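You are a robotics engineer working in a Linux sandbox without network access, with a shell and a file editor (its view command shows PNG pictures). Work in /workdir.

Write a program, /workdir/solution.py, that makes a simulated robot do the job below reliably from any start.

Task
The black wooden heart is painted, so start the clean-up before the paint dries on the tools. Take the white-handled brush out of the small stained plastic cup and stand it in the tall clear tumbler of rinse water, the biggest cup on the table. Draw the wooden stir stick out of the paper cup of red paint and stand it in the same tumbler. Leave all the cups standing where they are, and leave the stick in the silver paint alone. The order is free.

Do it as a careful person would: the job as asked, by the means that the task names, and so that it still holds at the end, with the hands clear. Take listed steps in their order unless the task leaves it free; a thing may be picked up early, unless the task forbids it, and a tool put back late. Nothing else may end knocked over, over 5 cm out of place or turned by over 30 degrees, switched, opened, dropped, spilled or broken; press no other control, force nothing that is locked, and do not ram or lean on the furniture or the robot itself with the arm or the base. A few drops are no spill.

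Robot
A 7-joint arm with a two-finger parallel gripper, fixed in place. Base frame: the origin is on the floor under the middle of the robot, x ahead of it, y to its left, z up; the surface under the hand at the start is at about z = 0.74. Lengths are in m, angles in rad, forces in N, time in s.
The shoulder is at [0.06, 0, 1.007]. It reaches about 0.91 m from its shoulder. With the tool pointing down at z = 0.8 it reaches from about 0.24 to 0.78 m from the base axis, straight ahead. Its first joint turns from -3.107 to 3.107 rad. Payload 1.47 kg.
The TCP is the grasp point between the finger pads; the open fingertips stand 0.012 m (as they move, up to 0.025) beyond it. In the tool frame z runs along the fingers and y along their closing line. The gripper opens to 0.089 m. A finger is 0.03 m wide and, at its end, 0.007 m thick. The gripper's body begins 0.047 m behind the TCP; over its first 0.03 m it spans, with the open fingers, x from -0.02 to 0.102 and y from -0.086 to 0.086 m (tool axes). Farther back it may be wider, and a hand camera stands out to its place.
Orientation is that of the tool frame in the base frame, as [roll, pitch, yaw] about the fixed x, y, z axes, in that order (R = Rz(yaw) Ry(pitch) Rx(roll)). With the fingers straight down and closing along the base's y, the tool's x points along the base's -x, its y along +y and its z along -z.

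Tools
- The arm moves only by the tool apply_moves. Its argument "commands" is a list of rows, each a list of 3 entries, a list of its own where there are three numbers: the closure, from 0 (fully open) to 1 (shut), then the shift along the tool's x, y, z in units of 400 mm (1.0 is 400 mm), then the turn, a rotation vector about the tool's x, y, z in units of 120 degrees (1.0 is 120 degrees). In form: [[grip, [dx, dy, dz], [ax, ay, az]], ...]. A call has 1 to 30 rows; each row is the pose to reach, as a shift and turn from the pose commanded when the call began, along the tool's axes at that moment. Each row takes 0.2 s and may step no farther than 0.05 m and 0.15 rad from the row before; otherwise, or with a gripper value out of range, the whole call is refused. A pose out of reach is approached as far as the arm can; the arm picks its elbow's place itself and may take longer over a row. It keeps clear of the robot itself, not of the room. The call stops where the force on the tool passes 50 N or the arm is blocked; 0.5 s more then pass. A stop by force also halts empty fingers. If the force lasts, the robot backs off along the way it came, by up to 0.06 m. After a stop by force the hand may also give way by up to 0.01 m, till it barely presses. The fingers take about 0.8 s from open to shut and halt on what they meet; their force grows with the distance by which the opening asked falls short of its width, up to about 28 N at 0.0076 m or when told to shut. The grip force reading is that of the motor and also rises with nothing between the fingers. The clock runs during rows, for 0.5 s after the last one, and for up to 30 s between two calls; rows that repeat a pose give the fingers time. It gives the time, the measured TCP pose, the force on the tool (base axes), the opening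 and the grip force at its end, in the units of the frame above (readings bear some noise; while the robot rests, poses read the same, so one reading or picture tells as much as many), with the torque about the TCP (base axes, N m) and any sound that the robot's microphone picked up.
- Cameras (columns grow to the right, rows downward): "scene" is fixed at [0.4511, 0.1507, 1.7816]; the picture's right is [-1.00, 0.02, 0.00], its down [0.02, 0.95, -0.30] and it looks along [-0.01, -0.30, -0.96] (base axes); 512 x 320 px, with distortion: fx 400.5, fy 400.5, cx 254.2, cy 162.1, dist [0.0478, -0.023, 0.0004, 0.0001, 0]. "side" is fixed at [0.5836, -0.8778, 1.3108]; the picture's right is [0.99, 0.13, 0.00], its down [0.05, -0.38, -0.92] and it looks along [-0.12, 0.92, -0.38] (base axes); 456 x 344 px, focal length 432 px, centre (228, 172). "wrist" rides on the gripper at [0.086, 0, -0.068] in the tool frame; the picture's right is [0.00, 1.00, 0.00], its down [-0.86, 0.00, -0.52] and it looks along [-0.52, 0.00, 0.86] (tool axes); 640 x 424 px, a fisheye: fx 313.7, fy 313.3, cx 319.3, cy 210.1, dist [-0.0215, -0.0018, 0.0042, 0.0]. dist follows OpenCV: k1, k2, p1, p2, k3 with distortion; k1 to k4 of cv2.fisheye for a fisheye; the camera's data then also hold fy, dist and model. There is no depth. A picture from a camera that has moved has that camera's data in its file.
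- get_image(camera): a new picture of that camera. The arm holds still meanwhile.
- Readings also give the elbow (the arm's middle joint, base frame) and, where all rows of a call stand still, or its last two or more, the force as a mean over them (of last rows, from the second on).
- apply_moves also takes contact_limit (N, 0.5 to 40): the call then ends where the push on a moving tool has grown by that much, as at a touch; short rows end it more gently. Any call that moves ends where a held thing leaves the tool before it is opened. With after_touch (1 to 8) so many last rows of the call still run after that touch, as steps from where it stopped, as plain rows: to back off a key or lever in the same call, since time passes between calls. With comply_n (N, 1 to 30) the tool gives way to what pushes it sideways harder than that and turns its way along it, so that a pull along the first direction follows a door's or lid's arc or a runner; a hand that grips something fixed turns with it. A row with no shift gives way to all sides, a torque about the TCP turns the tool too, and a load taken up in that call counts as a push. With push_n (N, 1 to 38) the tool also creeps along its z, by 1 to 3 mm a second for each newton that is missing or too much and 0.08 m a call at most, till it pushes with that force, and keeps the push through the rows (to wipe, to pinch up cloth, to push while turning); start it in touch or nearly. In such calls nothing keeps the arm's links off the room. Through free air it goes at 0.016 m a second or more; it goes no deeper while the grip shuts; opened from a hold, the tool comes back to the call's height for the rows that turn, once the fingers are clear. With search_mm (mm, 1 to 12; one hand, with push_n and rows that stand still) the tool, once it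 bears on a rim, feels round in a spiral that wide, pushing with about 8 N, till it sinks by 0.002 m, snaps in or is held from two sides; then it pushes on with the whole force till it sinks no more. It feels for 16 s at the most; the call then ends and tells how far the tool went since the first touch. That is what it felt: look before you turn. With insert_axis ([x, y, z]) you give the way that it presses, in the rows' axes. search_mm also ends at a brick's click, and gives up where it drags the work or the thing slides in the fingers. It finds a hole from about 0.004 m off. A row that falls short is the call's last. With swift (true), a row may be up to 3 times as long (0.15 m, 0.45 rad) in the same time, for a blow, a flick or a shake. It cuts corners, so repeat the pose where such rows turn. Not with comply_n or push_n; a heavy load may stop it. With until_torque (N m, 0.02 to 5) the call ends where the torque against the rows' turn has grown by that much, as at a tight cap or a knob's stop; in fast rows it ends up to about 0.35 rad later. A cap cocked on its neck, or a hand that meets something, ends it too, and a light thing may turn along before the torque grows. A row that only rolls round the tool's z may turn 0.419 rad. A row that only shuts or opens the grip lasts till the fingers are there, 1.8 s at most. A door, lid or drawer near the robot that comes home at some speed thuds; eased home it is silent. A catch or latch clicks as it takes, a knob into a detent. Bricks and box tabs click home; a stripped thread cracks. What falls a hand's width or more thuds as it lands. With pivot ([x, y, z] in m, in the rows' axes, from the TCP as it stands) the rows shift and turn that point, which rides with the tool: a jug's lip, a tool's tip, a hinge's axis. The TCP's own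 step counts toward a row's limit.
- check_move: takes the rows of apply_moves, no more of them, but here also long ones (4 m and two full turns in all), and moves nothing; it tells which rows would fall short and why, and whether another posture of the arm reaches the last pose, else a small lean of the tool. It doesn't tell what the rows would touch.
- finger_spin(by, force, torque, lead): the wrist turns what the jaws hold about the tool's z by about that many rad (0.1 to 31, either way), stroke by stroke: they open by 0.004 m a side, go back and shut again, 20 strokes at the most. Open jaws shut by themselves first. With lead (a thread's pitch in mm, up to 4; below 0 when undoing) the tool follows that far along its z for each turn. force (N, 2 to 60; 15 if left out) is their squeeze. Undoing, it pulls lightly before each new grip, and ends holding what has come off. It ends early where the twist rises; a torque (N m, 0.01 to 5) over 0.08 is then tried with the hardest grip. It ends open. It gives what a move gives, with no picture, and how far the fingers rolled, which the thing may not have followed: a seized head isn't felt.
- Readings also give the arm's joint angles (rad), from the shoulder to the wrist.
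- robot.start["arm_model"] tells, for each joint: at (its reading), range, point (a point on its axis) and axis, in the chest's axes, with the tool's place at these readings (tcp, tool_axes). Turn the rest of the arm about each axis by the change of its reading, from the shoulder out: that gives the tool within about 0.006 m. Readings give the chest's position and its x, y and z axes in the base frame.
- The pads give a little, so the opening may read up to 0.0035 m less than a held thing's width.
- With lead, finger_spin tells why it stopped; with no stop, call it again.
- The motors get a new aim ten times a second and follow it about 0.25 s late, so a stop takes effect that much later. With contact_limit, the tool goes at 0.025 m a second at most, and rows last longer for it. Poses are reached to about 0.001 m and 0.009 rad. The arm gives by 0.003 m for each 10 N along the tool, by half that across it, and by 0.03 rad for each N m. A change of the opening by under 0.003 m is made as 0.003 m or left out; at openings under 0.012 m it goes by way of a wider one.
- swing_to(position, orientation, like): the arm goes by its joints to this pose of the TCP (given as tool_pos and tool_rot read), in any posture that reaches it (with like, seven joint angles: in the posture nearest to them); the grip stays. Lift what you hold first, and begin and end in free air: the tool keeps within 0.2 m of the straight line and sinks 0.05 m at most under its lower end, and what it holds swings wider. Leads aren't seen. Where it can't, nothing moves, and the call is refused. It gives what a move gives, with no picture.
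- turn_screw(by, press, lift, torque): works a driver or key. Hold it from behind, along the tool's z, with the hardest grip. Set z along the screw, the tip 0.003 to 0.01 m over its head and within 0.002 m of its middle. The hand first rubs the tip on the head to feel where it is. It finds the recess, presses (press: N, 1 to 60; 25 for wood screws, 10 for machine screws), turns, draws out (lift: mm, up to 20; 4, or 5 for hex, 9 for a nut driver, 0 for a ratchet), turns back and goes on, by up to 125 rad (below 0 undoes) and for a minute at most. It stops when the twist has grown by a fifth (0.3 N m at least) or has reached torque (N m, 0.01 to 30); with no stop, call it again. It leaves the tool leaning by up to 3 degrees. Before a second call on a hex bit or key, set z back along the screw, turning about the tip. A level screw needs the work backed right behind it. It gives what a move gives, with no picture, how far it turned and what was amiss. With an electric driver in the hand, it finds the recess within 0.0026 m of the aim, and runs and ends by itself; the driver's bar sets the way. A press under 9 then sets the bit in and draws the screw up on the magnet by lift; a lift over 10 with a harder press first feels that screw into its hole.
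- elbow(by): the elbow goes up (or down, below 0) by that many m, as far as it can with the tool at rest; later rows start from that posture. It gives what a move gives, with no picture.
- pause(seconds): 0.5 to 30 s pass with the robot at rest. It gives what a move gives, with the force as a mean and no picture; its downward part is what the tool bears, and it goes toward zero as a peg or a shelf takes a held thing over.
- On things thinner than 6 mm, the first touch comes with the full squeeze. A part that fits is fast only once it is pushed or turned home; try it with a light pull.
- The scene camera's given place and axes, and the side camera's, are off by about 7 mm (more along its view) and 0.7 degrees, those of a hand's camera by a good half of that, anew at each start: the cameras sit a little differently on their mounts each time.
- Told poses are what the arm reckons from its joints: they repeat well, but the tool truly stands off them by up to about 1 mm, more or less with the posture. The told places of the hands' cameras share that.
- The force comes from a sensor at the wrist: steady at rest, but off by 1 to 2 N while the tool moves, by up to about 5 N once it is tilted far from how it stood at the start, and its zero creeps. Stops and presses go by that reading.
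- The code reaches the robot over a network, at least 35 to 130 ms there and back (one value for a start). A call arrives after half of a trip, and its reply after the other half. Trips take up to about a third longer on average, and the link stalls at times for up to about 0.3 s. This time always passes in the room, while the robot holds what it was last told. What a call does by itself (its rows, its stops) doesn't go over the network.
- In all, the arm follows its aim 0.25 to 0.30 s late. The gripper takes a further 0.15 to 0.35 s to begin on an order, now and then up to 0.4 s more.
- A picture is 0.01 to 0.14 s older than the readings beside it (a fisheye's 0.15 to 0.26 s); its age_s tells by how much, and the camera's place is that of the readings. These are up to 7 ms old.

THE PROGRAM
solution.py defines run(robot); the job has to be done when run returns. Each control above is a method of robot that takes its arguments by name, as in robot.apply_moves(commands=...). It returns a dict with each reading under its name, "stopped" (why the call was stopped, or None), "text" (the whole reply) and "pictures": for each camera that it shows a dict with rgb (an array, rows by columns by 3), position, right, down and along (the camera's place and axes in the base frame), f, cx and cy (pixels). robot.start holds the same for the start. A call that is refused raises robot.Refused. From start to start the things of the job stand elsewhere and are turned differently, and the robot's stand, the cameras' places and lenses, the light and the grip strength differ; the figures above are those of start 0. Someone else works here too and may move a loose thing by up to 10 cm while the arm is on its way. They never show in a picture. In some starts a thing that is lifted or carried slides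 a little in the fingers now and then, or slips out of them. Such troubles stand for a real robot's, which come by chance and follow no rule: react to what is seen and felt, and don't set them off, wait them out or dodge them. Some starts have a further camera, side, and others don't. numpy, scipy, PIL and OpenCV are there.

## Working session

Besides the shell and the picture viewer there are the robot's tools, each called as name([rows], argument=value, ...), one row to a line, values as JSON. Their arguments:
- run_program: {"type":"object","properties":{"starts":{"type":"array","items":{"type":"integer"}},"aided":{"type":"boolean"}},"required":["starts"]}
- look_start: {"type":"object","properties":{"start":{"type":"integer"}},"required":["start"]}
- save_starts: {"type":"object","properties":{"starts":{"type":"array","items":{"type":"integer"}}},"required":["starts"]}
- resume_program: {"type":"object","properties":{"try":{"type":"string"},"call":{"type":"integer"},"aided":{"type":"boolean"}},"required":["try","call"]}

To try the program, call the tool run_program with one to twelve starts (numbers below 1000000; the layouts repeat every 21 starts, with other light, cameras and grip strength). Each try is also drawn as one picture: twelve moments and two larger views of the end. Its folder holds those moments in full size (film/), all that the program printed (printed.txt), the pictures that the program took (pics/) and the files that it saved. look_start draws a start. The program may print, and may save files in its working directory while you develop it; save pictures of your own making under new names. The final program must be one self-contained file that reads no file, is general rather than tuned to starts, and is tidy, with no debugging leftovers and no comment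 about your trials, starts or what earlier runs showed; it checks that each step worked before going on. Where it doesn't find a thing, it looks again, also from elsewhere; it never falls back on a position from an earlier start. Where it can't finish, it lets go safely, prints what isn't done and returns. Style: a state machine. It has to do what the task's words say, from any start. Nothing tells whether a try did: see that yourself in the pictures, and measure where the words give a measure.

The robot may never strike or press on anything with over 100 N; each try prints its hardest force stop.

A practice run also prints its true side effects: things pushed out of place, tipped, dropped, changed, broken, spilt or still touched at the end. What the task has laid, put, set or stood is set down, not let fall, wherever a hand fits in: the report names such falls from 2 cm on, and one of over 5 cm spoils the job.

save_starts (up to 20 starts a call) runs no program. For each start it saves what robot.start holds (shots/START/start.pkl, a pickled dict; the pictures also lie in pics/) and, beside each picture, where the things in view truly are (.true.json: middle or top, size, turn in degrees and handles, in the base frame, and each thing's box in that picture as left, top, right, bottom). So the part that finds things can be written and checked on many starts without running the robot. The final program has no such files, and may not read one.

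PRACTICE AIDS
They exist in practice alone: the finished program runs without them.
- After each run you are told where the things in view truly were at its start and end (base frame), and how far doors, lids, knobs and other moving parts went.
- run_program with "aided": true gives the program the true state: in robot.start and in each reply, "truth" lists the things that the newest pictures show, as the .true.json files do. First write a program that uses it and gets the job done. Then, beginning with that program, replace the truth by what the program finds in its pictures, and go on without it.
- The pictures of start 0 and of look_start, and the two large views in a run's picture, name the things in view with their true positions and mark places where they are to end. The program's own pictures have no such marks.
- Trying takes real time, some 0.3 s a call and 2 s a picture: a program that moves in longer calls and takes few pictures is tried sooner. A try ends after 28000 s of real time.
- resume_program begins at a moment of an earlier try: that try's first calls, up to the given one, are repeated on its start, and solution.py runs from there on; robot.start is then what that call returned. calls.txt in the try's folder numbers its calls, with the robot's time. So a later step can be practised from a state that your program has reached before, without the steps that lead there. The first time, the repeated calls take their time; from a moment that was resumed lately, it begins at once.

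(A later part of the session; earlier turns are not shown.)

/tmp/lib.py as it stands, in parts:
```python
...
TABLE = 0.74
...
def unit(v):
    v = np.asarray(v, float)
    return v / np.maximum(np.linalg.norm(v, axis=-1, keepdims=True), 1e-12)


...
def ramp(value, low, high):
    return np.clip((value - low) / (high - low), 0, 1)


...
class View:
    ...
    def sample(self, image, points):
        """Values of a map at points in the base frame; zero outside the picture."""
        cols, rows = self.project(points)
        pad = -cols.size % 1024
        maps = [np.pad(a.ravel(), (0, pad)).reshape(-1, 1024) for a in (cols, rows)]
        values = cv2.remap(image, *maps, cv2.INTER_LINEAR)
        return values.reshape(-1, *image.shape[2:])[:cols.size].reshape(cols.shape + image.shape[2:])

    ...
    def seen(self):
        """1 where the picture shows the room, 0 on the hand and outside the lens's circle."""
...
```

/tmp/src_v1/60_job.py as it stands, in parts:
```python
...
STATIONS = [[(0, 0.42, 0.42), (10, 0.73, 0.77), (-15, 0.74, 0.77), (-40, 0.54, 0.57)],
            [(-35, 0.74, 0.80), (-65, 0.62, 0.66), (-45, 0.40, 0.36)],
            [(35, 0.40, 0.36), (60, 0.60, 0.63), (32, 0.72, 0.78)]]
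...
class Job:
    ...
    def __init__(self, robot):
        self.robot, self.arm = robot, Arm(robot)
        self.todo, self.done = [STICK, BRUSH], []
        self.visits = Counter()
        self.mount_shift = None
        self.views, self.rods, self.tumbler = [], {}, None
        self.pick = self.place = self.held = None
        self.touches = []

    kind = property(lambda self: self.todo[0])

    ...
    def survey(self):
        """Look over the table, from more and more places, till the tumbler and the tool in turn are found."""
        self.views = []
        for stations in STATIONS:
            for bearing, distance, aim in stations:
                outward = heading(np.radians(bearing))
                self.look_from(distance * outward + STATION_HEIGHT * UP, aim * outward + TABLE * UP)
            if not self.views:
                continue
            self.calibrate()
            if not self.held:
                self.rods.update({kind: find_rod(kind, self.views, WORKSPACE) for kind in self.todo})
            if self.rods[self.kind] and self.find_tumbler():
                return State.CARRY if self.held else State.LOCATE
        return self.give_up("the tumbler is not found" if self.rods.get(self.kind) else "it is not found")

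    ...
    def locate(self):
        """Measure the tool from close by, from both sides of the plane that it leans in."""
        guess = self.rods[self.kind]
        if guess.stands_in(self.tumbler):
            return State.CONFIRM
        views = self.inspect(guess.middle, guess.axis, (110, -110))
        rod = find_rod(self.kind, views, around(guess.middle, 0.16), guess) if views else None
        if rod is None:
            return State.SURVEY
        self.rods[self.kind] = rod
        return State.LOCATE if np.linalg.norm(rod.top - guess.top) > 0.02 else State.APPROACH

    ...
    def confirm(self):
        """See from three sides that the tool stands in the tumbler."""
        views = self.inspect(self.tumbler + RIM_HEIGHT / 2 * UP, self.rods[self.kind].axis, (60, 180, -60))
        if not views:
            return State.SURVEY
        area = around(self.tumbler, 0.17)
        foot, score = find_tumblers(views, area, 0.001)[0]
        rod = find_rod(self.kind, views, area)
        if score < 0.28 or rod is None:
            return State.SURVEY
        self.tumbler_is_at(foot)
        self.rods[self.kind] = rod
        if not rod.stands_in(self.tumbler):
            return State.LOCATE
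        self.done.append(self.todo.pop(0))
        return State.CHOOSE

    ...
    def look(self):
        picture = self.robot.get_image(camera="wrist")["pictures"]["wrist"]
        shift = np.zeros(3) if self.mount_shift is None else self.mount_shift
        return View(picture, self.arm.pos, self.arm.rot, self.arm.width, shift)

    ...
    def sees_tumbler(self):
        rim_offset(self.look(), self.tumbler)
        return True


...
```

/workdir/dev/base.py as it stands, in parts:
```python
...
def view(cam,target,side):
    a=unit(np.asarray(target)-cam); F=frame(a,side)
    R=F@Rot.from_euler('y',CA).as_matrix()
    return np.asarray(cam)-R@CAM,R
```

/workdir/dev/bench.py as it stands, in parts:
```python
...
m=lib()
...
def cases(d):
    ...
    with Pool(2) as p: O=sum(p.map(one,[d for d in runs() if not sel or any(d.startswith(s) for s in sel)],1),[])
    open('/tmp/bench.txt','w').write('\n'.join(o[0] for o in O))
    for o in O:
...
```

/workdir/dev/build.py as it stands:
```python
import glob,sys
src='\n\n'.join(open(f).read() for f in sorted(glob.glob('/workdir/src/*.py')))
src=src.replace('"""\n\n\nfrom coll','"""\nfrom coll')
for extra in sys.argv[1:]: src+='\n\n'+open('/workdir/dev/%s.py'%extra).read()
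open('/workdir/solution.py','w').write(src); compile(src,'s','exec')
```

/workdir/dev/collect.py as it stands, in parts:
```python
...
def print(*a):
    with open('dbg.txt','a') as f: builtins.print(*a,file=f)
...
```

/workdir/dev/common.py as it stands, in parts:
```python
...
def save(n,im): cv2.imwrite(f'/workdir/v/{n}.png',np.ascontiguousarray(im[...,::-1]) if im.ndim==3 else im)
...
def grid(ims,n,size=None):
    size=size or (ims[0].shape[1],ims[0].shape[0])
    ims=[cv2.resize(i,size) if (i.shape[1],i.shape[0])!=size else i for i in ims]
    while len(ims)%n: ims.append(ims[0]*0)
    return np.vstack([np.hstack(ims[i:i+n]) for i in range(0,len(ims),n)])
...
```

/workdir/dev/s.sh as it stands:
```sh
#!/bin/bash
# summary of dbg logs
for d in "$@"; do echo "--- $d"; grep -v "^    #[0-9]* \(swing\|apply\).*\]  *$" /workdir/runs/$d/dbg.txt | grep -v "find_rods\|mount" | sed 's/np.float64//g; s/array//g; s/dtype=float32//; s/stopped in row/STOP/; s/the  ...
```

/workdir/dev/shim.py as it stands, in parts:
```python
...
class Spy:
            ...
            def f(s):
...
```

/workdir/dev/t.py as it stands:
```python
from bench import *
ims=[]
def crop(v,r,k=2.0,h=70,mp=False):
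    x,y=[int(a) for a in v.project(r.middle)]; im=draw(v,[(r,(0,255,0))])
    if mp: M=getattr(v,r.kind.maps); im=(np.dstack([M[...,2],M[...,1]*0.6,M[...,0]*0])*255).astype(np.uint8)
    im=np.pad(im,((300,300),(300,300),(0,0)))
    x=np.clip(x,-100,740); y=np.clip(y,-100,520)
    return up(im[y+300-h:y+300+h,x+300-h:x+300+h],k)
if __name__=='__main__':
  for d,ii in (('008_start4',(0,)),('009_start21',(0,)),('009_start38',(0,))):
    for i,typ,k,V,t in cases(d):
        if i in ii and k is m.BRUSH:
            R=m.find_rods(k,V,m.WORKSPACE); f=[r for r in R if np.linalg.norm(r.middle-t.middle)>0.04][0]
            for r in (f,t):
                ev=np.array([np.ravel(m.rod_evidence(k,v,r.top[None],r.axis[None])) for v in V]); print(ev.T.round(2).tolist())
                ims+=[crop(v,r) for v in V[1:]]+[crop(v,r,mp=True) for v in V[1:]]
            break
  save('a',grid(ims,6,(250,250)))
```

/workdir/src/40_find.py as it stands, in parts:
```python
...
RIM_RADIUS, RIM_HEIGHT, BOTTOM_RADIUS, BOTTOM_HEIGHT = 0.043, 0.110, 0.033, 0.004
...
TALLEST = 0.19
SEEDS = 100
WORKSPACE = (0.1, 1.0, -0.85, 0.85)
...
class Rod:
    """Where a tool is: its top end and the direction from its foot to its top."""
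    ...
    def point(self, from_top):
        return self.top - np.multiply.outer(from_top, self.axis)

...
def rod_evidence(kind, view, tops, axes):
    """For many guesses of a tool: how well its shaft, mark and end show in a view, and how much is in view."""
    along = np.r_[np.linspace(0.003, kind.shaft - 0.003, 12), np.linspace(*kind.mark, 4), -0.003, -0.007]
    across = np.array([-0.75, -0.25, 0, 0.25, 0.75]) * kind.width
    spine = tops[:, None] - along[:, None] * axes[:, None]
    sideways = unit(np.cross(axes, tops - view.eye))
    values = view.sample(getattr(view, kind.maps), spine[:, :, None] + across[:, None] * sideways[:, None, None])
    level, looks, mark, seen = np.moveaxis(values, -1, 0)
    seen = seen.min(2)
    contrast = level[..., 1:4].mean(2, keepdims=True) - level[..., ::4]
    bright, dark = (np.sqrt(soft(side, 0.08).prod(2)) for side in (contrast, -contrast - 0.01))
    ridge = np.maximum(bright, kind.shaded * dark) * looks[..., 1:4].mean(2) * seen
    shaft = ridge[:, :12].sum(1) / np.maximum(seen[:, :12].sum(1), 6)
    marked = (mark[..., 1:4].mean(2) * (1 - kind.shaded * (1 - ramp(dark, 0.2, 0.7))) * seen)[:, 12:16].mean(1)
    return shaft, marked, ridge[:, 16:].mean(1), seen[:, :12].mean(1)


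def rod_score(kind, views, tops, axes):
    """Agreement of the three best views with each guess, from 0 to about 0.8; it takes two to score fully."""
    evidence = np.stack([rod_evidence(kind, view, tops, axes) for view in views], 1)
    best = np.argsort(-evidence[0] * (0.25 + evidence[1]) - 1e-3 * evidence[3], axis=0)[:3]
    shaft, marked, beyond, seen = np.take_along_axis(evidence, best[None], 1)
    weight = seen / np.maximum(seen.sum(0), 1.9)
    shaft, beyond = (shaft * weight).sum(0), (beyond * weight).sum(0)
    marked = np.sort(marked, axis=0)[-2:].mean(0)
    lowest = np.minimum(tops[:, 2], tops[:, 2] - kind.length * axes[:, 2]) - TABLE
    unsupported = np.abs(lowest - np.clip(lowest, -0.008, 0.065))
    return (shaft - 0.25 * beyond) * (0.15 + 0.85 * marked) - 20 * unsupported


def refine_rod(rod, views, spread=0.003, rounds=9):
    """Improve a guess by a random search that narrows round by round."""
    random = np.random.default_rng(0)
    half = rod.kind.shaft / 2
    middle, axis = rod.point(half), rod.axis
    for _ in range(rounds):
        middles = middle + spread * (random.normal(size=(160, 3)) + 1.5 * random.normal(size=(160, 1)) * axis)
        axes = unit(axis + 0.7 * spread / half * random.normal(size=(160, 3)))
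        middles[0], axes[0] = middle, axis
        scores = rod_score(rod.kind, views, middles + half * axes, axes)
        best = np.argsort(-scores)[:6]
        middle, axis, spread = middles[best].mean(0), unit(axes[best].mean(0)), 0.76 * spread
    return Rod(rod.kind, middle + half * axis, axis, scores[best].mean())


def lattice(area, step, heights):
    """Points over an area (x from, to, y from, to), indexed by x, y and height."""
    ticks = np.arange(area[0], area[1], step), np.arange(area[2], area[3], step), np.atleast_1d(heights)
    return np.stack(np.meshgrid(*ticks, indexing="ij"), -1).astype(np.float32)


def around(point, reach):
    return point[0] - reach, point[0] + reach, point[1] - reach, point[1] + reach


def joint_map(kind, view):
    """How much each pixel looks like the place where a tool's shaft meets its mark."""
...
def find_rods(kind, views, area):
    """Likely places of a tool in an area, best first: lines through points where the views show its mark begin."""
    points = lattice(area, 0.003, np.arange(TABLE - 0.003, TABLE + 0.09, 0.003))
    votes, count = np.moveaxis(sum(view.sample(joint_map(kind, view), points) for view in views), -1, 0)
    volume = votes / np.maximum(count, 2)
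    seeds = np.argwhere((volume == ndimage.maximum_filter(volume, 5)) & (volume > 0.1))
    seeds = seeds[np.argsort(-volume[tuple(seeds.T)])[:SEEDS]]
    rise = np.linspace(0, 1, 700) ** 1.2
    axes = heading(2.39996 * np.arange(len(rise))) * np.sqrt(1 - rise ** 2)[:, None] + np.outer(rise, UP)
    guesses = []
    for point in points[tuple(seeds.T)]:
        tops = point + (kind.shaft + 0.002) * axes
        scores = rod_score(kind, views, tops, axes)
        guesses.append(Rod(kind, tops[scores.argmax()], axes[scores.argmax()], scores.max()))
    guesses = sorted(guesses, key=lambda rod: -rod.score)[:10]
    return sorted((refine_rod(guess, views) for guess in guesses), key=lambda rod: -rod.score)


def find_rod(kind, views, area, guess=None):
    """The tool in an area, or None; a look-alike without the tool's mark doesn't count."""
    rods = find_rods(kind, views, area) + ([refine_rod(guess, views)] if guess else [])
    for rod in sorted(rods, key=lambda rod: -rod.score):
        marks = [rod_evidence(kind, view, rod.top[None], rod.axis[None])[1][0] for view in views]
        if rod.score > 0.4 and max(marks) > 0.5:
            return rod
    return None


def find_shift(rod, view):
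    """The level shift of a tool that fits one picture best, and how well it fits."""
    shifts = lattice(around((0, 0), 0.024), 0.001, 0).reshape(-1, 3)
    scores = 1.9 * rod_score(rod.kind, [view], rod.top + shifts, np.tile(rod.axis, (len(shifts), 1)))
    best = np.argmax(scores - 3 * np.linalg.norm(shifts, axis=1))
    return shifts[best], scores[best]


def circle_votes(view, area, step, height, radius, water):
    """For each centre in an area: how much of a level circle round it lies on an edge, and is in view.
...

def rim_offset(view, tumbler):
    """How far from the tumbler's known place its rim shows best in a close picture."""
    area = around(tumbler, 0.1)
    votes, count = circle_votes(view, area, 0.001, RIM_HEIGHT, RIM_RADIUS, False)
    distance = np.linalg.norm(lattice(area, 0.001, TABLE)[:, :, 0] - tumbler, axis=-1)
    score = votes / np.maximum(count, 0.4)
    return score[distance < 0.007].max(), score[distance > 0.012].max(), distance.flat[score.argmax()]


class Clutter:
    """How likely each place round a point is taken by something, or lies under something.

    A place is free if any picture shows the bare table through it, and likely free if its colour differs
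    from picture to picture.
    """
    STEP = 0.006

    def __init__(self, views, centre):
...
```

```bash
cd /workdir/dev && cat > t2.py <<'E'
from t import *
from scipy import ndimage
ims=[]
for d,ii,ty in (('008_start4',15,'survey4'),('009_start31',0,'survey4'),('006_start9',7,'close3'),('009_start31',6,'survey7'),('009_start38',9,'survey4'),('008_start17',29,'survey4')):
    for i,typ,k,V,t in cases(d):
        if i==ii and k is m.BRUSH and typ==ty:
            r=m.refine_rod(t,V); J=[m.joint_map(k,v) for v in V]
            P=m.lattice(m.WORKSPACE,0.003,np.arange(0.737,0.83,0.003))
            votes,count=np.moveaxis(sum(v.sample(j,P) for v,j in zip(V,J)),-1,0); vol=votes/np.maximum(count,2)
            S=np.argwhere((vol==ndimage.maximum_filter(vol,5))&(vol>0.1)); S=S[np.argsort(-vol[tuple(S.T)])]
            j=r.point(0.093); D=np.linalg.norm(P[tuple(S.T)]-j,axis=1); near=np.argsort(D)[:3]
            print(d,i,len(S),'rank',near,'d',(D[near]*1000).round(),'val',vol[tuple(S[near].T)].round(2),'100th',vol[tuple(S[100])].round(2),'per view',[round(float(v.sample(x,j[None])[0,0]),2) for v,x in zip(V,J)])
            for v,x in list(zip(V,J))[-3:]:
                ims.append(crop(v,r)); v.picture['rgb']=np.dstack([np.clip(x[...,0]*350,0,255).astype(np.uint8)]*3); ims.append(crop(v,r))
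save('a',grid(ims,6,(250,250)))
E
python3 t2.py
```

```text
008_start4 15 333 rank [0 2 1] d [10. 16. 29.] val [0.57 0.54 0.55] 100th 0.21 per view [0.0, 0.28, 0.59, 0.68]
009_start31 0 259 rank [1 3 2] d [ 8. 22. 22.] val [0.58 0.45 0.57] 100th 0.18 per view [0.0, 0.35, 0.63, 0.71]
006_start9 7 584 rank [1 8 3] d [ 8. 20. 22.] val [0.62 0.5  0.56] 100th 0.34 per view [0.47, 0.36, 0.65]
009_start31 6 229 rank [ 8 10 29] d [13. 19. 28.] val [0.41 0.4  0.3 ] 100th 0.16 per view [0.0, 0.35, 0.46, 0.18, 0.24, 0.4, 0.28]
009_start38 9 252 rank [ 12  87 152] d [ 5. 39. 48.] val [0.34 0.18 0.14] 100th 0.17 per view [0.0, 0.12, 0.41, 0.34]
008_start17 29 278 rank [  6 191  39] d [24. 31. 37.] val [0.43 0.14 0.27] 100th 0.19 per view [0.1, 0.0, 0.28, 0.43]
```

View /workdir/v/a.png

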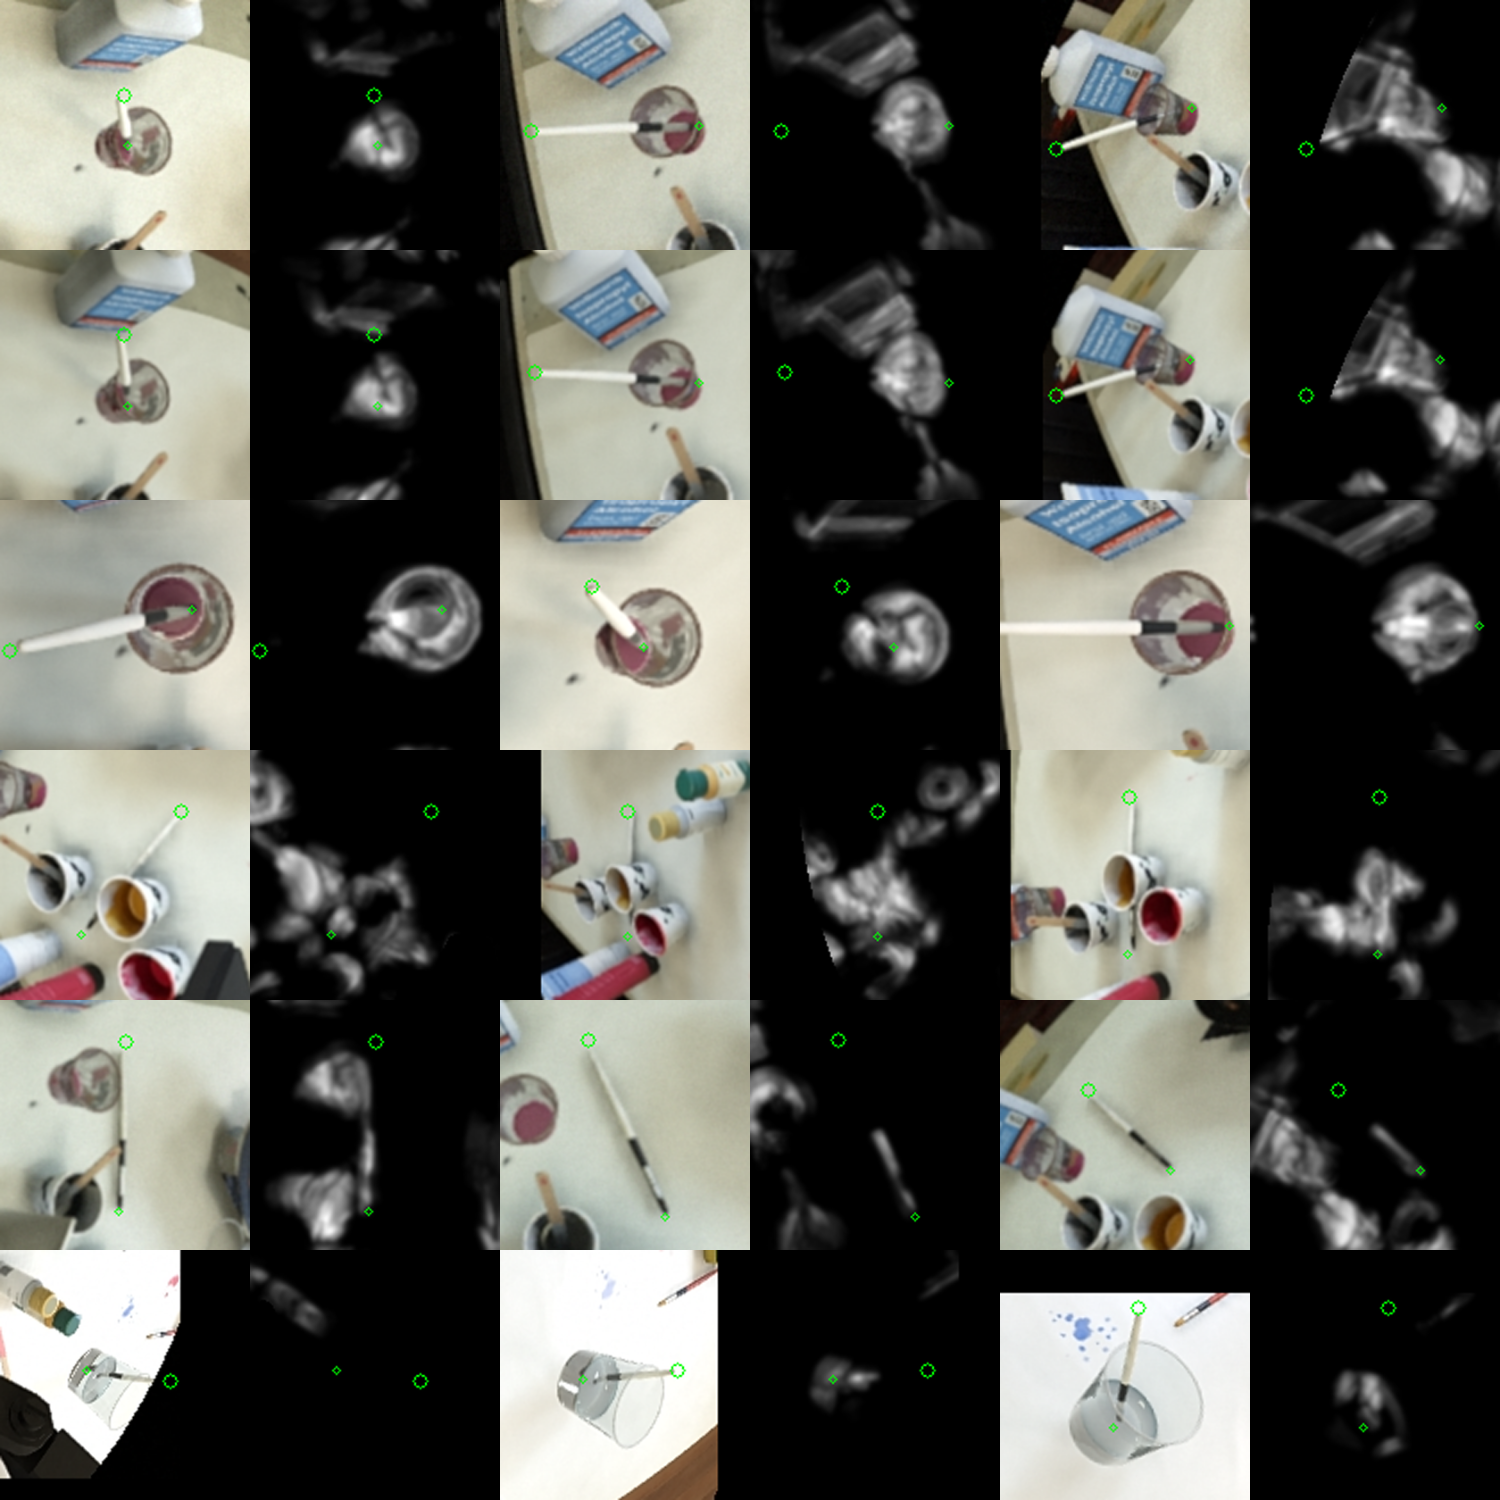

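```bash
cd /workdir && python3 - <<'E'
p='src/40_find.py'; s=open(p).read()
s=s.replace('def rod_score(kind, views, tops, axes):','def rod_score(kind, views, tops, axes, mark_weight=0.85):').replace('(0.15 + 0.85 * marked)','(1 - mark_weight * (1 - marked))')
a=s.index('def refine_rod'); b=s.index('def lattice')
s=s[:a]+'''def refine_rod(rod, views):
    """Improve a guess by a random search that narrows round by round and heeds the mark more and more."""
    random = np.random.default_rng(0)
    half = rod.kind.shaft / 2
    middle, axis = rod.point(half), rod.axis
    for spread, mark_weight in zip(np.geomspace(0.0035, 0.0004, 10), np.linspace(0.3, 1.2, 10).clip(0, 0.85)):
        middles = middle + spread * (random.normal(size=(160, 3)) + 2 * random.normal(size=(160, 1)) * axis)
        axes = unit(axis + 0.7 * spread / half * random.normal(size=(160, 3)))
        middles[0], axes[0] = middle, axis
        scores = rod_score(rod.kind, views, middles + half * axes, axes, mark_weight)
        best = np.argsort(-scores)[:4]
        middle, axis = middles[best].mean(0), unit(axes[best].mean(0))
    return Rod(rod.kind, middle + half * axis, axis, scores[best].mean())


'''+s[b:]
s=s.replace('''        scores = rod_score(kind, views, tops, axes)
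        guesses.append(Rod(kind, tops[scores.argmax()], axes[scores.argmax()], scores.max()))
    guesses = sorted(guesses, key=lambda rod: -rod.score)[:10]
''','''        scores = rod_score(kind, views, tops, axes, mark_weight=0.3)
        for _ in range(2):
            k = scores.argmax()
            guesses.append(Rod(kind, tops[k], axes[k], scores[k]))
            scores[axes @ axes[k] > 0.9] = -1
    guesses = sorted(guesses, key=lambda rod: -rod.score)[:25]
''').replace('SEEDS = 100','SEEDS = 50').replace('np.linspace(0, 1, 700)','np.linspace(0, 1, 900)')
open(p,'w').write(s)
E
cd dev; time OMP_NUM_THREADS=1 python3 bench.py | sed 's/  */ /g'
```

```text
007_start2 11 survey4 stir stick tumbler true 0.24 hit 0.24 false 0.29 [ 0.66 -0.14 0.8 ] err [ 3. -2. -4.] 4.1s SECOND
008_start17 29 survey4 brush tumbler true 0.48 hit 0.00 false 0.28 [ 0.69 -0.15 0.79] err 4.0s MISS
008_start4 15 survey4 stir stick tumbler true 0.20 hit 0.20 false 0.25 [ 0.62 -0.15 0.79] err [ -5. 2. -13.] 3.9s SECOND
008_start4 23 survey4 stir stick tumbler true 0.19 hit 0.20 false 0.26 [ 1. -0.03 0.83] err [ -5. 1. -14.] 3.8s SECOND
008_start4 33 survey4 stir stick tumbler true 0.19 hit 0.19 false 0.29 [ 0.62 -0.15 0.8 ] err [-2. 3. -6.] 3.5s SECOND
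008_start4 43 survey4 stir stick tumbler true 0.19 hit 0.19 false 0.27 [ 0.61 -0.15 0.8 ] err [-3. 3. -8.] 3.5s SECOND
008_start4 61 survey4 stir stick tumbler true 0.08 hit 0.00 false 0.32 [ 0.99 -0.03 0.84] err 3.7s MISS
008_start4 61 survey10 stir stick tumbler true 0.22 hit 0.00 false 0.31 [ 0.99 -0.03 0.83] err 8.8s MISS
008_start4 61 survey4 brush tumbler true 0.13 hit 0.00 false 0.20 [ 0.69 -0.1 0.74] err 3.6s MISS
008_start4 61 survey10 brush tumbler true 0.27 hit 0.00 false 0.32 [ 0.61 -0.16 0.78] err 8.8s MISS
009_start26 6 survey4 stir stick lying true 0.07 hit 0.00 false 0.27 [ 0.66 -0.15 0.79] err 3.5s MISS
009_start26 6 survey7 stir stick lying true 0.14 hit 0.00 false 0.31 [ 0.86 -0.57 0.78] err 6.0s MISS
009_start26 13 close2 stir stick lying true 0.13 hit 0.13 false 0.17 [ 0.64 -0.15 0.82] err [2. 6. 4.] 0.7s SECOND
009_start26 15 close2 brush home true 0.16 hit 0.00 false 0.23 [ 0.68 -0.13 0.82] err 1.4s MISS
009_start31 6 survey7 brush lying true 0.37 hit 0.00 false 0.31 [ 0.66 -0.17 0.81] err 6.3s MISS
009_start38 9 survey4 brush lying true 0.32 hit 0.23 false 0.27 [ 0.7 -0.14 0.79] err [-10. 0. 0.] 3.5s SECOND
('close', 'brush', 'home') 19 true min/med 0.16 0.66 hit min/med 0.00 0.66 false med/max 0.22 0.39 bad 1
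('close', 'brush', 'lying') 7 true min/med 0.35 0.43 hit min/med 0.35 0.44 false med/max 0.25 0.28 bad 0
('close', 'brush', 'tumbler') 3 true min/med 0.40 0.46 hit min/med 0.40 0.44 false med/max 0.12 0.13 bad 0
('close', 'stir stick', 'home') 13 true min/med 0.76 0.79 hit min/med 0.76 0.79 false med/max 0.23 0.38 bad 0
('close', 'stir stick', 'lying') 8 true min/med 0.13 0.62 hit min/med 0.13 0.62 false med/max 0.18 0.22 bad 1
('close', 'stir stick', 'tumbler') 4 true min/med 0.43 0.44 hit min/med 0.43 0.44 false med/max 0.11 0.14 bad 0
('surve', 'brush', 'home') 33 true min/med 0.30 0.70 hit min/med 0.29 0.69 false med/max 0.23 0.33 bad 0
('surve', 'brush', 'lying') 14 true min/med 0.32 0.39 hit min/med 0.00 0.37 false med/max 0.26 0.34 bad 2
('surve', 'brush', 'tumbler') 4 true min/med 0.13 0.38 hit min/med 0.00 0.00 false med/max 0.30 0.42 bad 3
('surve', 'stir stick', 'home') 23 true min/med 0.57 0.69 hit min/med 0.57 0.69 false med/max 0.27 0.33 bad 0
('surve', 'stir stick', 'lying') 18 true min/med 0.07 0.51 hit min/med 0.00 0.51 false med/max 0.31 0.39 bad 2
('surve', 'stir stick', 'tumbler') 10 true min/med 0.08 0.21 hit min/med 0.00 0.20 false med/max 0.29 0.35 bad 7
real	4m55.206s
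user	9m6.206s
sys	0m22.469s
```

```bash
cd /workdir/dev && grep close /tmp/bench.txt | awk '{for(i=1;i<=NF;i++) if($i=="false" && $(i+1)>0.27) print}' | sed 's/  */ /g'; cat > t2.py <<'E'
from t import *
import re
ims=[]
for line in open('/tmp/bench.txt'):
    w=line.split()
    if 'close' not in line or float(w[w.index('false')+1])<0.3: continue
    for i,typ,k,V,t in cases(w[0]):
        if i==int(w[1]):
            R=m.find_rods(k,V,m.around(t.middle+0.01,0.16)); f=[r for r in R if np.linalg.norm(r.middle-t.middle)>0.04][0]
            ims+=[crop(v,f) for v in V[:2]]
            print(w[:4],np.array([np.ravel(m.rod_evidence(k,v,f.top[None],f.axis[None])) for v in V]).T.round(2)[:2].ravel())
save('a',grid(ims,6,(250,250)))
E
python3 t2.py
```

```text
007_start4 4 close2 stir stick home true 0.78 hit 0.78 false 0.38 [ 0.56 -0.15 0.74] err [-1. 3. -1.] 1.0s 
008_start2 13 close2 brush home true 0.67 hit 0.67 false 0.39 [ 0.78 -0.11 0.81] err [ 1. -2. -4.] 1.5s 
009_start24 18 close2 brush lying true 0.55 hit 0.55 false 0.28 [ 0.73 -0.09 0.82] err [-2. 0. 6.] 1.4s 
['007_start4', '4', 'close2', 'stir'] [0.01 0.76 1.   1.  ]
['008_start2', '13', 'close2', 'brush'] [0.1  0.87 0.9  0.66]
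```

View /workdir/v/a.png

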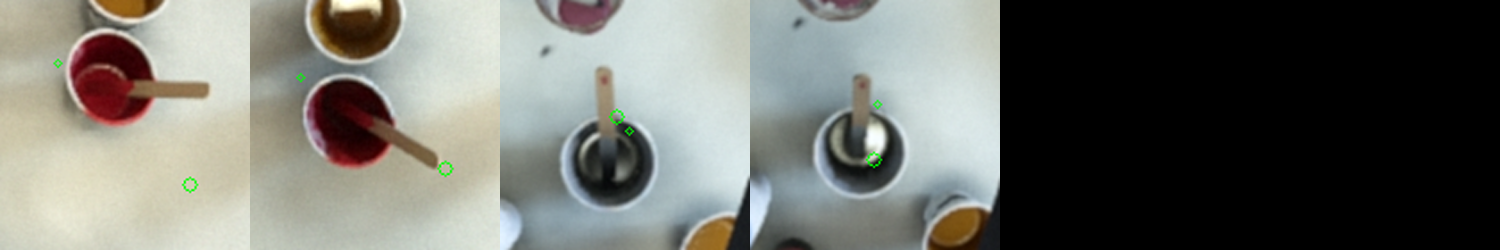

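```bash
cd /workdir && python3 - <<'E'
p='src/40_find.py'; s=open(p).read()
s=s.replace('''    sideways = unit(np.cross(axes, tops - view.eye))
    values = view.sample(getattr(view, kind.maps), spine[:, :, None] + across[:, None] * sideways[:, None, None])
''','''    sideways = np.cross(axes, unit(tops - view.eye))
    values = view.sample(getattr(view, kind.maps), spine[:, :, None] + across[:, None] * unit(sideways)[:, None, None])
''').replace('''    seen = seen.min(2)
''','''    seen = seen.min(2) * ramp(np.linalg.norm(sideways, axis=1, keepdims=True), 0.08, 0.25)
''')
a=s.index('def find_rod('); b=s.index('def find_shift')
s=s[:a]+'''def find_rod(kind, views, area, least, guess=None, doubted=()):
    """The tool in an area, or None. It takes the least score, the shaft in two views and the mark in one."""
    rods = find_rods(kind, views, area) + ([refine_rod(guess, views)] if guess else [])
    for rod in sorted(rods, key=lambda rod: -rod.score):
        shafts, marks, _, _ = np.hstack([rod_evidence(kind, view, rod.top[None], rod.axis[None]) for view in views])
        fresh = all(np.linalg.norm(rod.middle - other.middle) > 0.03 for other in doubted if other.kind is kind)
        if rod.score > least and np.sum(shafts > 0.2) > 1 and marks.max() > 0.5 and (fresh or rod.score > SURE):
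            return rod
    return None


'''+s[b:]
s=s.replace('SEEDS = 50','SURE, LIKELY, POSSIBLE = 0.45, 0.32, 0.2  # scores of a tool in pictures').replace('[:SEEDS]','[:50]')
a=s.index('def rim_offset'); b=s.index('class Clutter')
s=s[:a]+'''def rim_scores(view, tumbler):
    """How well a close picture shows a rim at the tumbler's known place, and at best anywhere beside it."""
    area = around(tumbler, 0.1)
    votes, count = circle_votes(view, area, 0.001, RIM_HEIGHT, RIM_RADIUS, False)
    distance = np.linalg.norm(lattice(area, 0.001, TABLE)[:, :, 0] - tumbler, axis=-1)
    score = votes / np.maximum(count, 0.4)
    return score[distance < 0.007].max(), score[distance > 0.012].max()


'''+s[b:]
open(p,'w').write(s)
p='src/60_job.py'; s=open(p).read()
s=s.replace('''        for stations in STATIONS:
''','''        for stations, least in zip(STATIONS, (SURE, LIKELY, POSSIBLE)):
''').replace('''                self.rods.update({kind: find_rod(kind, self.views, WORKSPACE) for kind in self.todo})
''','''                for kind in self.todo:
                    self.rods[kind] = find_rod(kind, self.views, WORKSPACE, least, doubted=self.doubted)
''').replace("self.touches = []\n\n    kind","self.touches, self.doubted = [], []\n\n    kind")
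s=s.replace('''0.16), guess) if views else None
        if rod is None:
''','''0.16), LIKELY, guess) if views else None
        if rod is None:
            self.doubted.append(guess)
''').replace("rod = find_rod(self.kind, views, area)","rod = find_rod(self.kind, views, area, POSSIBLE)")
s=s.replace('''        rim_offset(self.look(), self.tumbler)
        return True''','''        there, beside = rim_scores(self.look(), self.tumbler)
        return there > max(0.3, 0.85 * beside)''')
open(p,'w').write(s)
E
sed -i 's/rim_offset/rim_scores/' dev/shim.py; python3 dev/build.py shim
```

```text
(no output)
```

run_program(starts=[4,17,40,41,43,45], aided=true)

```text
start 4: the program ran to its end; ended at 122 s after 86 calls; force stops 0; side effects: none; picture: runs/010_start4/film.png
truly, at the start (base frame, m): art brush middle [0.822, -0.067, 0.814], turned 179.0 degrees; rinse cup middle [0.229, -0.063, 0.795], turned 163.0 degrees; red stir stick middle [0.577, -0.154, 0.791], turned -20.0 degrees; tote lid middle [0.525, 0.445, 0.886], turned -90.0 degrees; storage tote middle [0.525, 0.445, 0.737], turned -90.0 degrees
truly, at the end (base frame, m): art brush middle [0.24, -0.089, 0.822], turned -111.0 degrees; rinse cup middle [0.229, -0.063, 0.795], turned 163.0 degrees; red stir stick middle [0.233, -0.057, 0.791], turned -89.0 degrees
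truly, parts that move: pearl paint flip lid turns from 0 (shut) to 150 (open) degrees: -0 at the start, -0 to -0 on the way, -0 at the end; gold paint flip lid turns from 0 (shut) to 150 (open) degrees: -0 at the start, -0 to -0 on the way, -0 at the end
The stir stick stands in the tumbler.
The brush stands in the tumbler.

start 17: the program ran to its end; ended at 125 s after 73 calls; force stops 0; side effects: none; picture: runs/010_start17/film.png
truly, at the start (base frame, m): art brush middle [0.822, -0.117, 0.814], turned 179.0 degrees; rinse cup middle [0.408, -0.625, 0.795], turned -163.0 degrees; red stir stick middle [0.577, -0.204, 0.791], turned -20.0 degrees; red paint tube middle [0.623, -0.09, 0.83], turned 173.0 degrees; texture paste tube middle [0.68, -0.061, 0.837], turned 169.0 degrees; red paint cup middle [0.585, -0.189, 0.768], turned -6.0 degrees
truly, at the end (base frame, m): art brush middle [0.392, -0.618, 0.814], turned 151.0 degrees; rinse cup middle [0.408, -0.625, 0.795], turned -163.0 degrees; red stir stick middle [0.408, -0.622, 0.79], turned 54.0 degrees; gold paint flip lid middle [0.532, -0.404, 0.836], turned to -0.0 degrees (shut 0.0, open 150.0); gold paint cap middle [0.532, -0.404, 0.824], turned -1.0 degrees; gold paint bottle middle [0.532, -0.404, 0.784], turned -1.0 degrees; pearl paint flip lid middle [0.557, -0.348, 0.836], turned to -0.0 degrees (shut 0.0, open 150.0); pearl paint cap middle [0.557, -0.348, 0.824], turned -5.0 degrees; pearl paint bottle middle [0.557, -0.348, 0.784], turned -5.0 degrees; portion cup middle [0.691, -0.549, 0.766], turned 157.0 degrees; craft brush middle [0.448, -0.878, 0.744], turned 180.0 degrees; portion cup middle [0.694, -0.421, 0.766], turned 161.0 degrees; painted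 heart middle [0.747, -0.507, 0.795], turned -90.0 degrees
truly, parts that move: pearl paint flip lid turns from 0 (shut) to 150 (open) degrees: -0 at the start, -0 to -0 on the way, -0 at the end; gold paint flip lid turns from 0 (shut) to 150 (open) degrees: -0 at the start, -0 to -0 on the way, -0 at the end
The stir stick stands in the tumbler.
The brush stands in the tumbler.

start 40: the program ran to its end; ended at 114 s after 72 calls; force stops 0; side effects: none; picture: runs/010_start40/film.png
truly, at the start (base frame, m): art brush middle [0.822, -0.117, 0.814], turned 179.0 degrees; rinse cup middle [0.417, -0.539, 0.795], turned 153.0 degrees; red stir stick middle [0.577, -0.204, 0.791], turned -20.0 degrees; gold paint flip lid middle [0.532, -0.404, 0.836], turned to -0.0 degrees (shut 0.0, open 150.0); pearl paint flip lid middle [0.557, -0.348, 0.836], turned to -0.0 degrees (shut 0.0, open 150.0); gold paint cap middle [0.532, -0.404, 0.824], turned -1.0 degrees; pearl paint cap middle [0.557, -0.348, 0.824], turned -5.0 degrees; gold paint bottle middle [0.532, -0.404, 0.784], turned -1.0 degrees; pearl paint bottle middle [0.557, -0.348, 0.784], turned -5.0 degrees; red paint cup middle [0.585, -0.189, 0.768], turned -6.0 degrees; red paint tube middle [0.623, -0.09, 0.83], turned 173.0 degrees; gold paint cup middle [0.647, -0.208, 0.768], turned -10.0 degrees
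truly, at the end (base frame, m): art brush middle [0.406, -0.518, 0.819], turned -174.0 degrees; rinse cup middle [0.417, -0.539, 0.795], turned 153.0 degrees; red stir stick middle [0.408, -0.556, 0.798], turned -31.0 degrees; gold paint flip lid middle [0.532, -0.404, 0.836], turned to -0.0 degrees (shut 0.0, open 150.0); gold paint cap middle [0.532, -0.404, 0.824], turned -1.0 degrees; pearl paint flip lid middle [0.557, -0.348, 0.836], turned to -0.0 degrees (shut 0.0, open 150.0); gold paint bottle middle [0.532, -0.404, 0.784], turned -1.0 degrees; pearl paint cap middle [0.557, -0.348, 0.824], turned -5.0 degrees; pearl paint bottle middle [0.557, -0.348, 0.784], turned -5.0 degrees; portion cup middle [0.691, -0.549, 0.766], turned 157.0 degrees; portion cup middle [0.694, -0.421, 0.766], turned 161.0 degrees; painted heart middle [0.747, -0.507, 0.795], turned -90.0 degrees; craft brush middle [0.448, -0.878, 0.744], turned 180.0 degrees
truly, parts that move: gold paint flip lid turns from 0 (shut) to 150 (open) degrees: -0 at the start, -0 to -0 on the way, -0 at the end; pearl paint flip lid turns from 0 (shut) to 150 (open) degrees: -0 at the start, -0 to -0 on the way, -0 at the end
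The stir stick stands in the tumbler.
The brush stands in the tumbler.

start 41: the program ran to its end; ended at 197 s after 128 calls; force stops 0; side effects: none; picture: runs/010_start41/film.png
truly, at the start (base frame, m): art brush middle [0.822, -0.017, 0.814], turned 179.0 degrees; rinse cup middle [0.296, -0.009, 0.795], turned 76.0 degrees; red stir stick middle [0.577, -0.104, 0.791], turned -20.0 degrees; pearl paint flip lid middle [0.557, -0.248, 0.836], turned to -0.0 degrees (shut 0.0, open 150.0)
truly, at the end (base frame, m): art brush middle [0.291, 0.016, 0.82], turned -107.0 degrees; rinse cup middle [0.296, -0.009, 0.795], turned 76.0 degrees; red stir stick middle [0.575, -0.104, 0.791], turned -22.0 degrees; pearl paint flip lid middle [0.557, -0.248, 0.836], turned to -0.0 degrees (shut 0.0, open 150.0); pearl paint cap middle [0.557, -0.248, 0.824], turned -5.0 degrees; gold paint flip lid middle [0.532, -0.304, 0.836], turned to -0.0 degrees (shut 0.0, open 150.0); red paint cup middle [0.584, -0.089, 0.768], turned -5.0 degrees; gold paint cap middle [0.532, -0.304, 0.824], turned -1.0 degrees; red paint tube middle [0.623, 0.01, 0.83], turned 173.0 degrees; pearl paint bottle middle [0.557, -0.248, 0.784], turned -5.0 degrees; gold paint bottle middle [0.532, -0.304, 0.784], turned -1.0 degrees
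truly, parts that move: pearl paint flip lid turns from 0 (shut) to 150 (open) degrees: -0 at the start, -0 to -0 on the way, -0 at the end; gold paint flip lid turns from 0 (shut) to 150 (open) degrees: -0 at the start, -0 to -0 on the way, -0 at the end
Leaving the stir stick: the tumbler is out of reach.
NOT DONE: the stir stick is not seen standing in the tumbler.
The brush stands in the tumbler.

start 43: the program ran to its end; ended at 116 s after 74 calls; force stops 0; side effects: none; picture: runs/010_start43/film.png
truly, at the start (base frame, m): art brush middle [0.822, -0.117, 0.814], turned 179.0 degrees; rinse cup middle [0.309, -0.179, 0.795], turned -164.0 degrees; red stir stick middle [0.577, -0.204, 0.791], turned -20.0 degrees; gold paint flip lid middle [0.532, -0.404, 0.836], turned to -0.0 degrees (shut 0.0, open 150.0); gold paint cap middle [0.532, -0.404, 0.824], turned -1.0 degrees; pearl paint flip lid middle [0.557, -0.348, 0.836], turned to -0.0 degrees (shut 0.0, open 150.0); pearl paint cap middle [0.557, -0.348, 0.824], turned -5.0 degrees; gold paint bottle middle [0.532, -0.404, 0.784], turned -1.0 degrees; pearl paint bottle middle [0.557, -0.348, 0.784], turned -5.0 degrees
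truly, at the end (base frame, m): art brush middle [0.335, -0.185, 0.821], turned 159.0 degrees; rinse cup middle [0.309, -0.179, 0.795], turned -164.0 degrees; red stir stick middle [0.294, -0.182, 0.797], turned -86.0 degrees; pearl paint flip lid middle [0.557, -0.348, 0.836], turned to -0.0 degrees (shut 0.0, open 150.0); pearl paint cap middle [0.557, -0.348, 0.824], turned -5.0 degrees; red paint cup middle [0.585, -0.189, 0.768], turned -6.0 degrees; red paint tube middle [0.623, -0.09, 0.83], turned 173.0 degrees; gold paint flip lid middle [0.532, -0.404, 0.836], turned to -0.0 degrees (shut 0.0, open 150.0); gold paint cap middle [0.532, -0.404, 0.824], turned -1.0 degrees; pearl paint bottle middle [0.557, -0.348, 0.784], turned -5.0 degrees
truly, parts that move: gold paint flip lid turns from 0 (shut) to 150 (open) degrees: -0 at the start, -0 to -0 on the way, -0 at the end; pearl paint flip lid turns from 0 (shut) to 150 (open) degrees: -0 at the start, -0 to -0 on the way, -0 at the end
The stir stick stands in the tumbler.
The brush stands in the tumbler.

start 45: the program ran to its end; ended at 119 s after 79 calls; force stops 0; side effects: none; picture: runs/010_start45/film.png
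truly, at the start (base frame, m): art brush middle [0.822, -0.067, 0.814], turned 179.0 degrees; rinse cup middle [0.315, -0.122, 0.795], turned -78.0 degrees; red stir stick middle [0.577, -0.154, 0.791], turned -20.0 degrees; pearl paint flip lid middle [0.557, -0.298, 0.836], turned to -0.0 degrees (shut 0.0, open 150.0); gold paint flip lid middle [0.532, -0.354, 0.836], turned to -0.0 degrees (shut 0.0, open 150.0); pearl paint cap middle [0.557, -0.298, 0.824], turned -5.0 degrees; gold paint cap middle [0.532, -0.354, 0.824], turned -1.0 degrees; pearl paint bottle middle [0.557, -0.298, 0.784], turned -5.0 degrees; gold paint bottle middle [0.532, -0.354, 0.784], turned -1.0 degrees; red paint cup middle [0.585, -0.139, 0.768], turned -6.0 degrees; red paint tube middle [0.623, -0.04, 0.83], turned 173.0 degrees; gold paint cup middle [0.647, -0.158, 0.768], turned -10.0 degrees
truly, at the end (base frame, m): art brush middle [0.329, -0.122, 0.813], turned -179.0 degrees; rinse cup middle [0.315, -0.122, 0.795], turned -78.0 degrees; red stir stick middle [0.312, -0.119, 0.79], turned -91.0 degrees; red paint tube middle [0.623, -0.04, 0.83], turned 173.0 degrees; red paint cup middle [0.585, -0.139, 0.768], turned -6.0 degrees; pearl paint flip lid middle [0.557, -0.298, 0.836], turned to -0.0 degrees (shut 0.0, open 150.0); pearl paint cap middle [0.557, -0.298, 0.824], turned -5.0 degrees; gold paint flip lid middle [0.532, -0.354, 0.836], turned to -0.0 degrees (shut 0.0, open 150.0); tube cap middle [0.623, -0.04, 0.751], turned 173.0 degrees; gold paint cap middle [0.532, -0.354, 0.824], turned -1.0 degrees; pearl paint bottle middle [0.557, -0.298, 0.784], turned -5.0 degrees; texture paste tube middle [0.68, -0.011, 0.837], turned 169.0 degrees
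truly, parts that move: pearl paint flip lid turns from 0 (shut) to 150 (open) degrees: -0 at the start, -0 to -0 on the way, -0 at the end; gold paint flip lid turns from 0 (shut) to 150 (open) degrees: -0 at the start, -0 to -0 on the way, -0 at the end
The stir stick stands in the tumbler.
The brush stands in the tumbler.
```

```bash
cd /workdir && W=190 dev/s.sh 010_start41 | head -70; grep -h "rim_scores" runs/010_*/dbg.txt | tr -d '\n' | sed 's/rim_scores [0-9.]*s//g; s/  */ /g'
```

```text
--- 010_start41
== survey stir stick 0.0
 find_rod 5.7s ('stir stick', '0.73 mid [ 0.578 -0.102 0.785] ax [-0.28 -0.52 0.81] err [ 0.0011 0.0022 -0.0056]')
 find_rod 9.9s ('brush', '0.73 mid [ 0.822 -0.015 0.814] ax [0.01 0.5 0.87] err [0.0004 0.0015 0.0001]')
 find_tumblers 2.8s ([0.5, 0.24, 0.24], ([ 0.296, -0.008, 0.74 ]), ([0. , 0.001]))
== locate stir stick 9.7
 find_rod 1.0s ('stir stick', '0.77 mid [ 0.576 -0.102 0.789] ax [-0.23 -0.52 0.82] err [-0.0009 0.002 -0.0024]')
== approach stir stick 24.5
 find_shift 0.1s (([-0.001, -0.002, 0. ], ), (0.5204801588739264))
 pick z [-0.0358 -0.08 -0.9962] x [-0.4067 -0.9094 0.0876] slant 40.0
== grasp stir stick 32.0
== draw stir stick 36.9
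== carry stir stick 40.8
== put_back brush 40.8
== choose brush 53.4
== locate brush 53.4
 find_rod 1.7s ('brush', '0.68 mid [ 0.822 -0.017 0.814] ax [-0. 0.46 0.89] err [ 0.0001 0. -0.0003]')
== approach brush 62.4
 find_shift 0.0s (([ 0. , -0.001, 0. ], ), (0.18265587807185527))
 pick z [-0.0358 -0.08 -0.9962] x [-0.4067 -0.9094 0.0876] slant 23.0
== locate brush 70.9
 find_rod 1.7s ('brush', '0.67 mid [ 0.822 -0.017 0.813] ax [0. 0.47 0.88] err [-0. -0.0001 -0.0013]')
== approach brush 78.0
 find_shift 0.0s (([0.005, 0.01 , 0. ], ), (0.20698052129838773))
 pick z [-0.0358 -0.08 -0.9962] x [-0.4067 -0.9094 0.0876] slant 24.0
== locate brush 87.2
 find_rod 1.7s ('brush', '0.70 mid [ 0.822 -0.016 0.813] ax [0.01 0.47 0.88] err [-0.0003 0.0006 -0.0013]')
== approach brush 94.8
 find_shift 0.1s (([0.004, 0.012, 0. ], ), (0.19281396251695126))
 pick z [-0.0358 -0.08 -0.9962] x [-0.4067 -0.9094 0.0876] slant 23.0
== locate brush 101.9
 find_rod 1.7s ('brush', '0.67 mid [ 0.823 -0.017 0.812] ax [-0.01 0.47 0.88] err [ 0.0006 0.0004 -0.0016]')
== approach brush 108.7
 find_shift 0.0s (([-0.002, 0. , 0. ], ), (0.19260949160539773))
 pick z [-0.0358 -0.08 -0.9962] x [-0.4067 -0.9094 0.0876] slant 23.0
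== locate brush 115.9
 find_rod 1.6s ('brush', '0.69 mid [ 0.822 -0.017 0.815] ax [-0.01 0.46 0.89] err [0.0001 0.0002 0.0009]')
== approach brush 122.6
 find_shift 0.0s (([ 0.001, -0.003, 0. ], ), (0.23155768818474506))
 pick z [-0.0358 -0.08 -0.9962] x [-0.4067 -0.9094 0.0876] slant 23.0
== locate brush 130.1
 find_rod 2.0s ('brush', '0.65 mid [ 0.822 -0.018 0.817] ax [0.01 0.47 0.88] err [-0.0005 -0.0009 0.0032]')
== approach brush 137.1
 find_shift 0.0s (([0.004, 0. , 0. ], ), (0.17318101284467713))
 pick z [-0.0358 -0.08 -0.9962] x [-0.4067 -0.9094 0.0876] slant 23.0
== locate brush 143.8
 find_rod 1.6s ('brush', '0.66 mid [ 0.821 -0.017 0.813] ax [0.01 0.48 0.87] err [-0.0006 -0.0001 -0.0007]')
== approach brush 150.7
 find_shift 0.0s (([0., 0., 0.], ), (0.8274002323547998))
 pick z [ 0.3523 -0.1145 -0.9289] x [-0.6213 -0.7709 -0.1406] slant 30.0
== grasp brush 160.3
== draw brush 164.8
== carry brush 168.6
 inhand middle true [ 0.0327 -0.0006 0.0586] est [0.0336 0.0005 0.0592]
 find_tumblers 0.1s ([0.45, 0.29, 0.24], ([ 0.297, -0.008, 0.74 ]), ([0.001, 0.001]))
 place z [-0.1963 0.3538 -0.9145] x [ 0.4607 -0.79 -0.4045] axis [-0.0523 0.0905 0.9945] foot [0.0064 0.0029 0.004 ]
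== lower brush 173.0
 inhand middle true [ 0.0329 -0.0006 0.059 ] est [0.0336 0.0005 0.0592]
 rim_scores 0.0s [0.6325 0.6336]
 #116 apply 184.3 [0.2957, 0.0081, 0.8903] [-0.4, -0.5, 0.1, 2.7, 0.4, 1.2, 0.6] 0.0067 [-0.6, -0.1, 0.4] STOP 13: touch
 inhand middle true [ 0.0324 -0.0002 0.0582] est [0.0336 0.0005 0.0592]
 rim_scores 0.0s [0.7694 0.5692]
== release brush 184.3
== confirm brush 187.6
 REFUSED swing_to it found no way there; nothing moved
 find_tumblers 0.3s ([0.7, 0.09, 0.08], ([ 0.296, -0.007, 0.74 ]), ([0. , 0.002]))
 find_rod 1.9s ('brush', '0.71 mid [0.292 0.015 0.822] ax [-0.17 0.26 0.95] err [ 0.0009 -0.0012 0.0016]')
== choose 196.6
 [0.66 0.3252] [0.6358 0.4017] [0.6767 0.3949] [0.7443 0.3019] [0.6012 0.4619] [0.5139 0.5567] [0.6738 0.3916] [0.7894 0.6589] [0.6185 0.3063] [0.6039 0.4133] [0.6943 0.3708] [0.7225 0.3644] [0.6325 0.6336] [0.7694 0.5692] [0.6304 0.4481] [0.528 0.4981] [0.6004 0.3722] [0.7859 0.5014] [0.5924 0.4023] [0.5871 0.5032] [0.6798 0.3445] [0.7326 0.4337]
```

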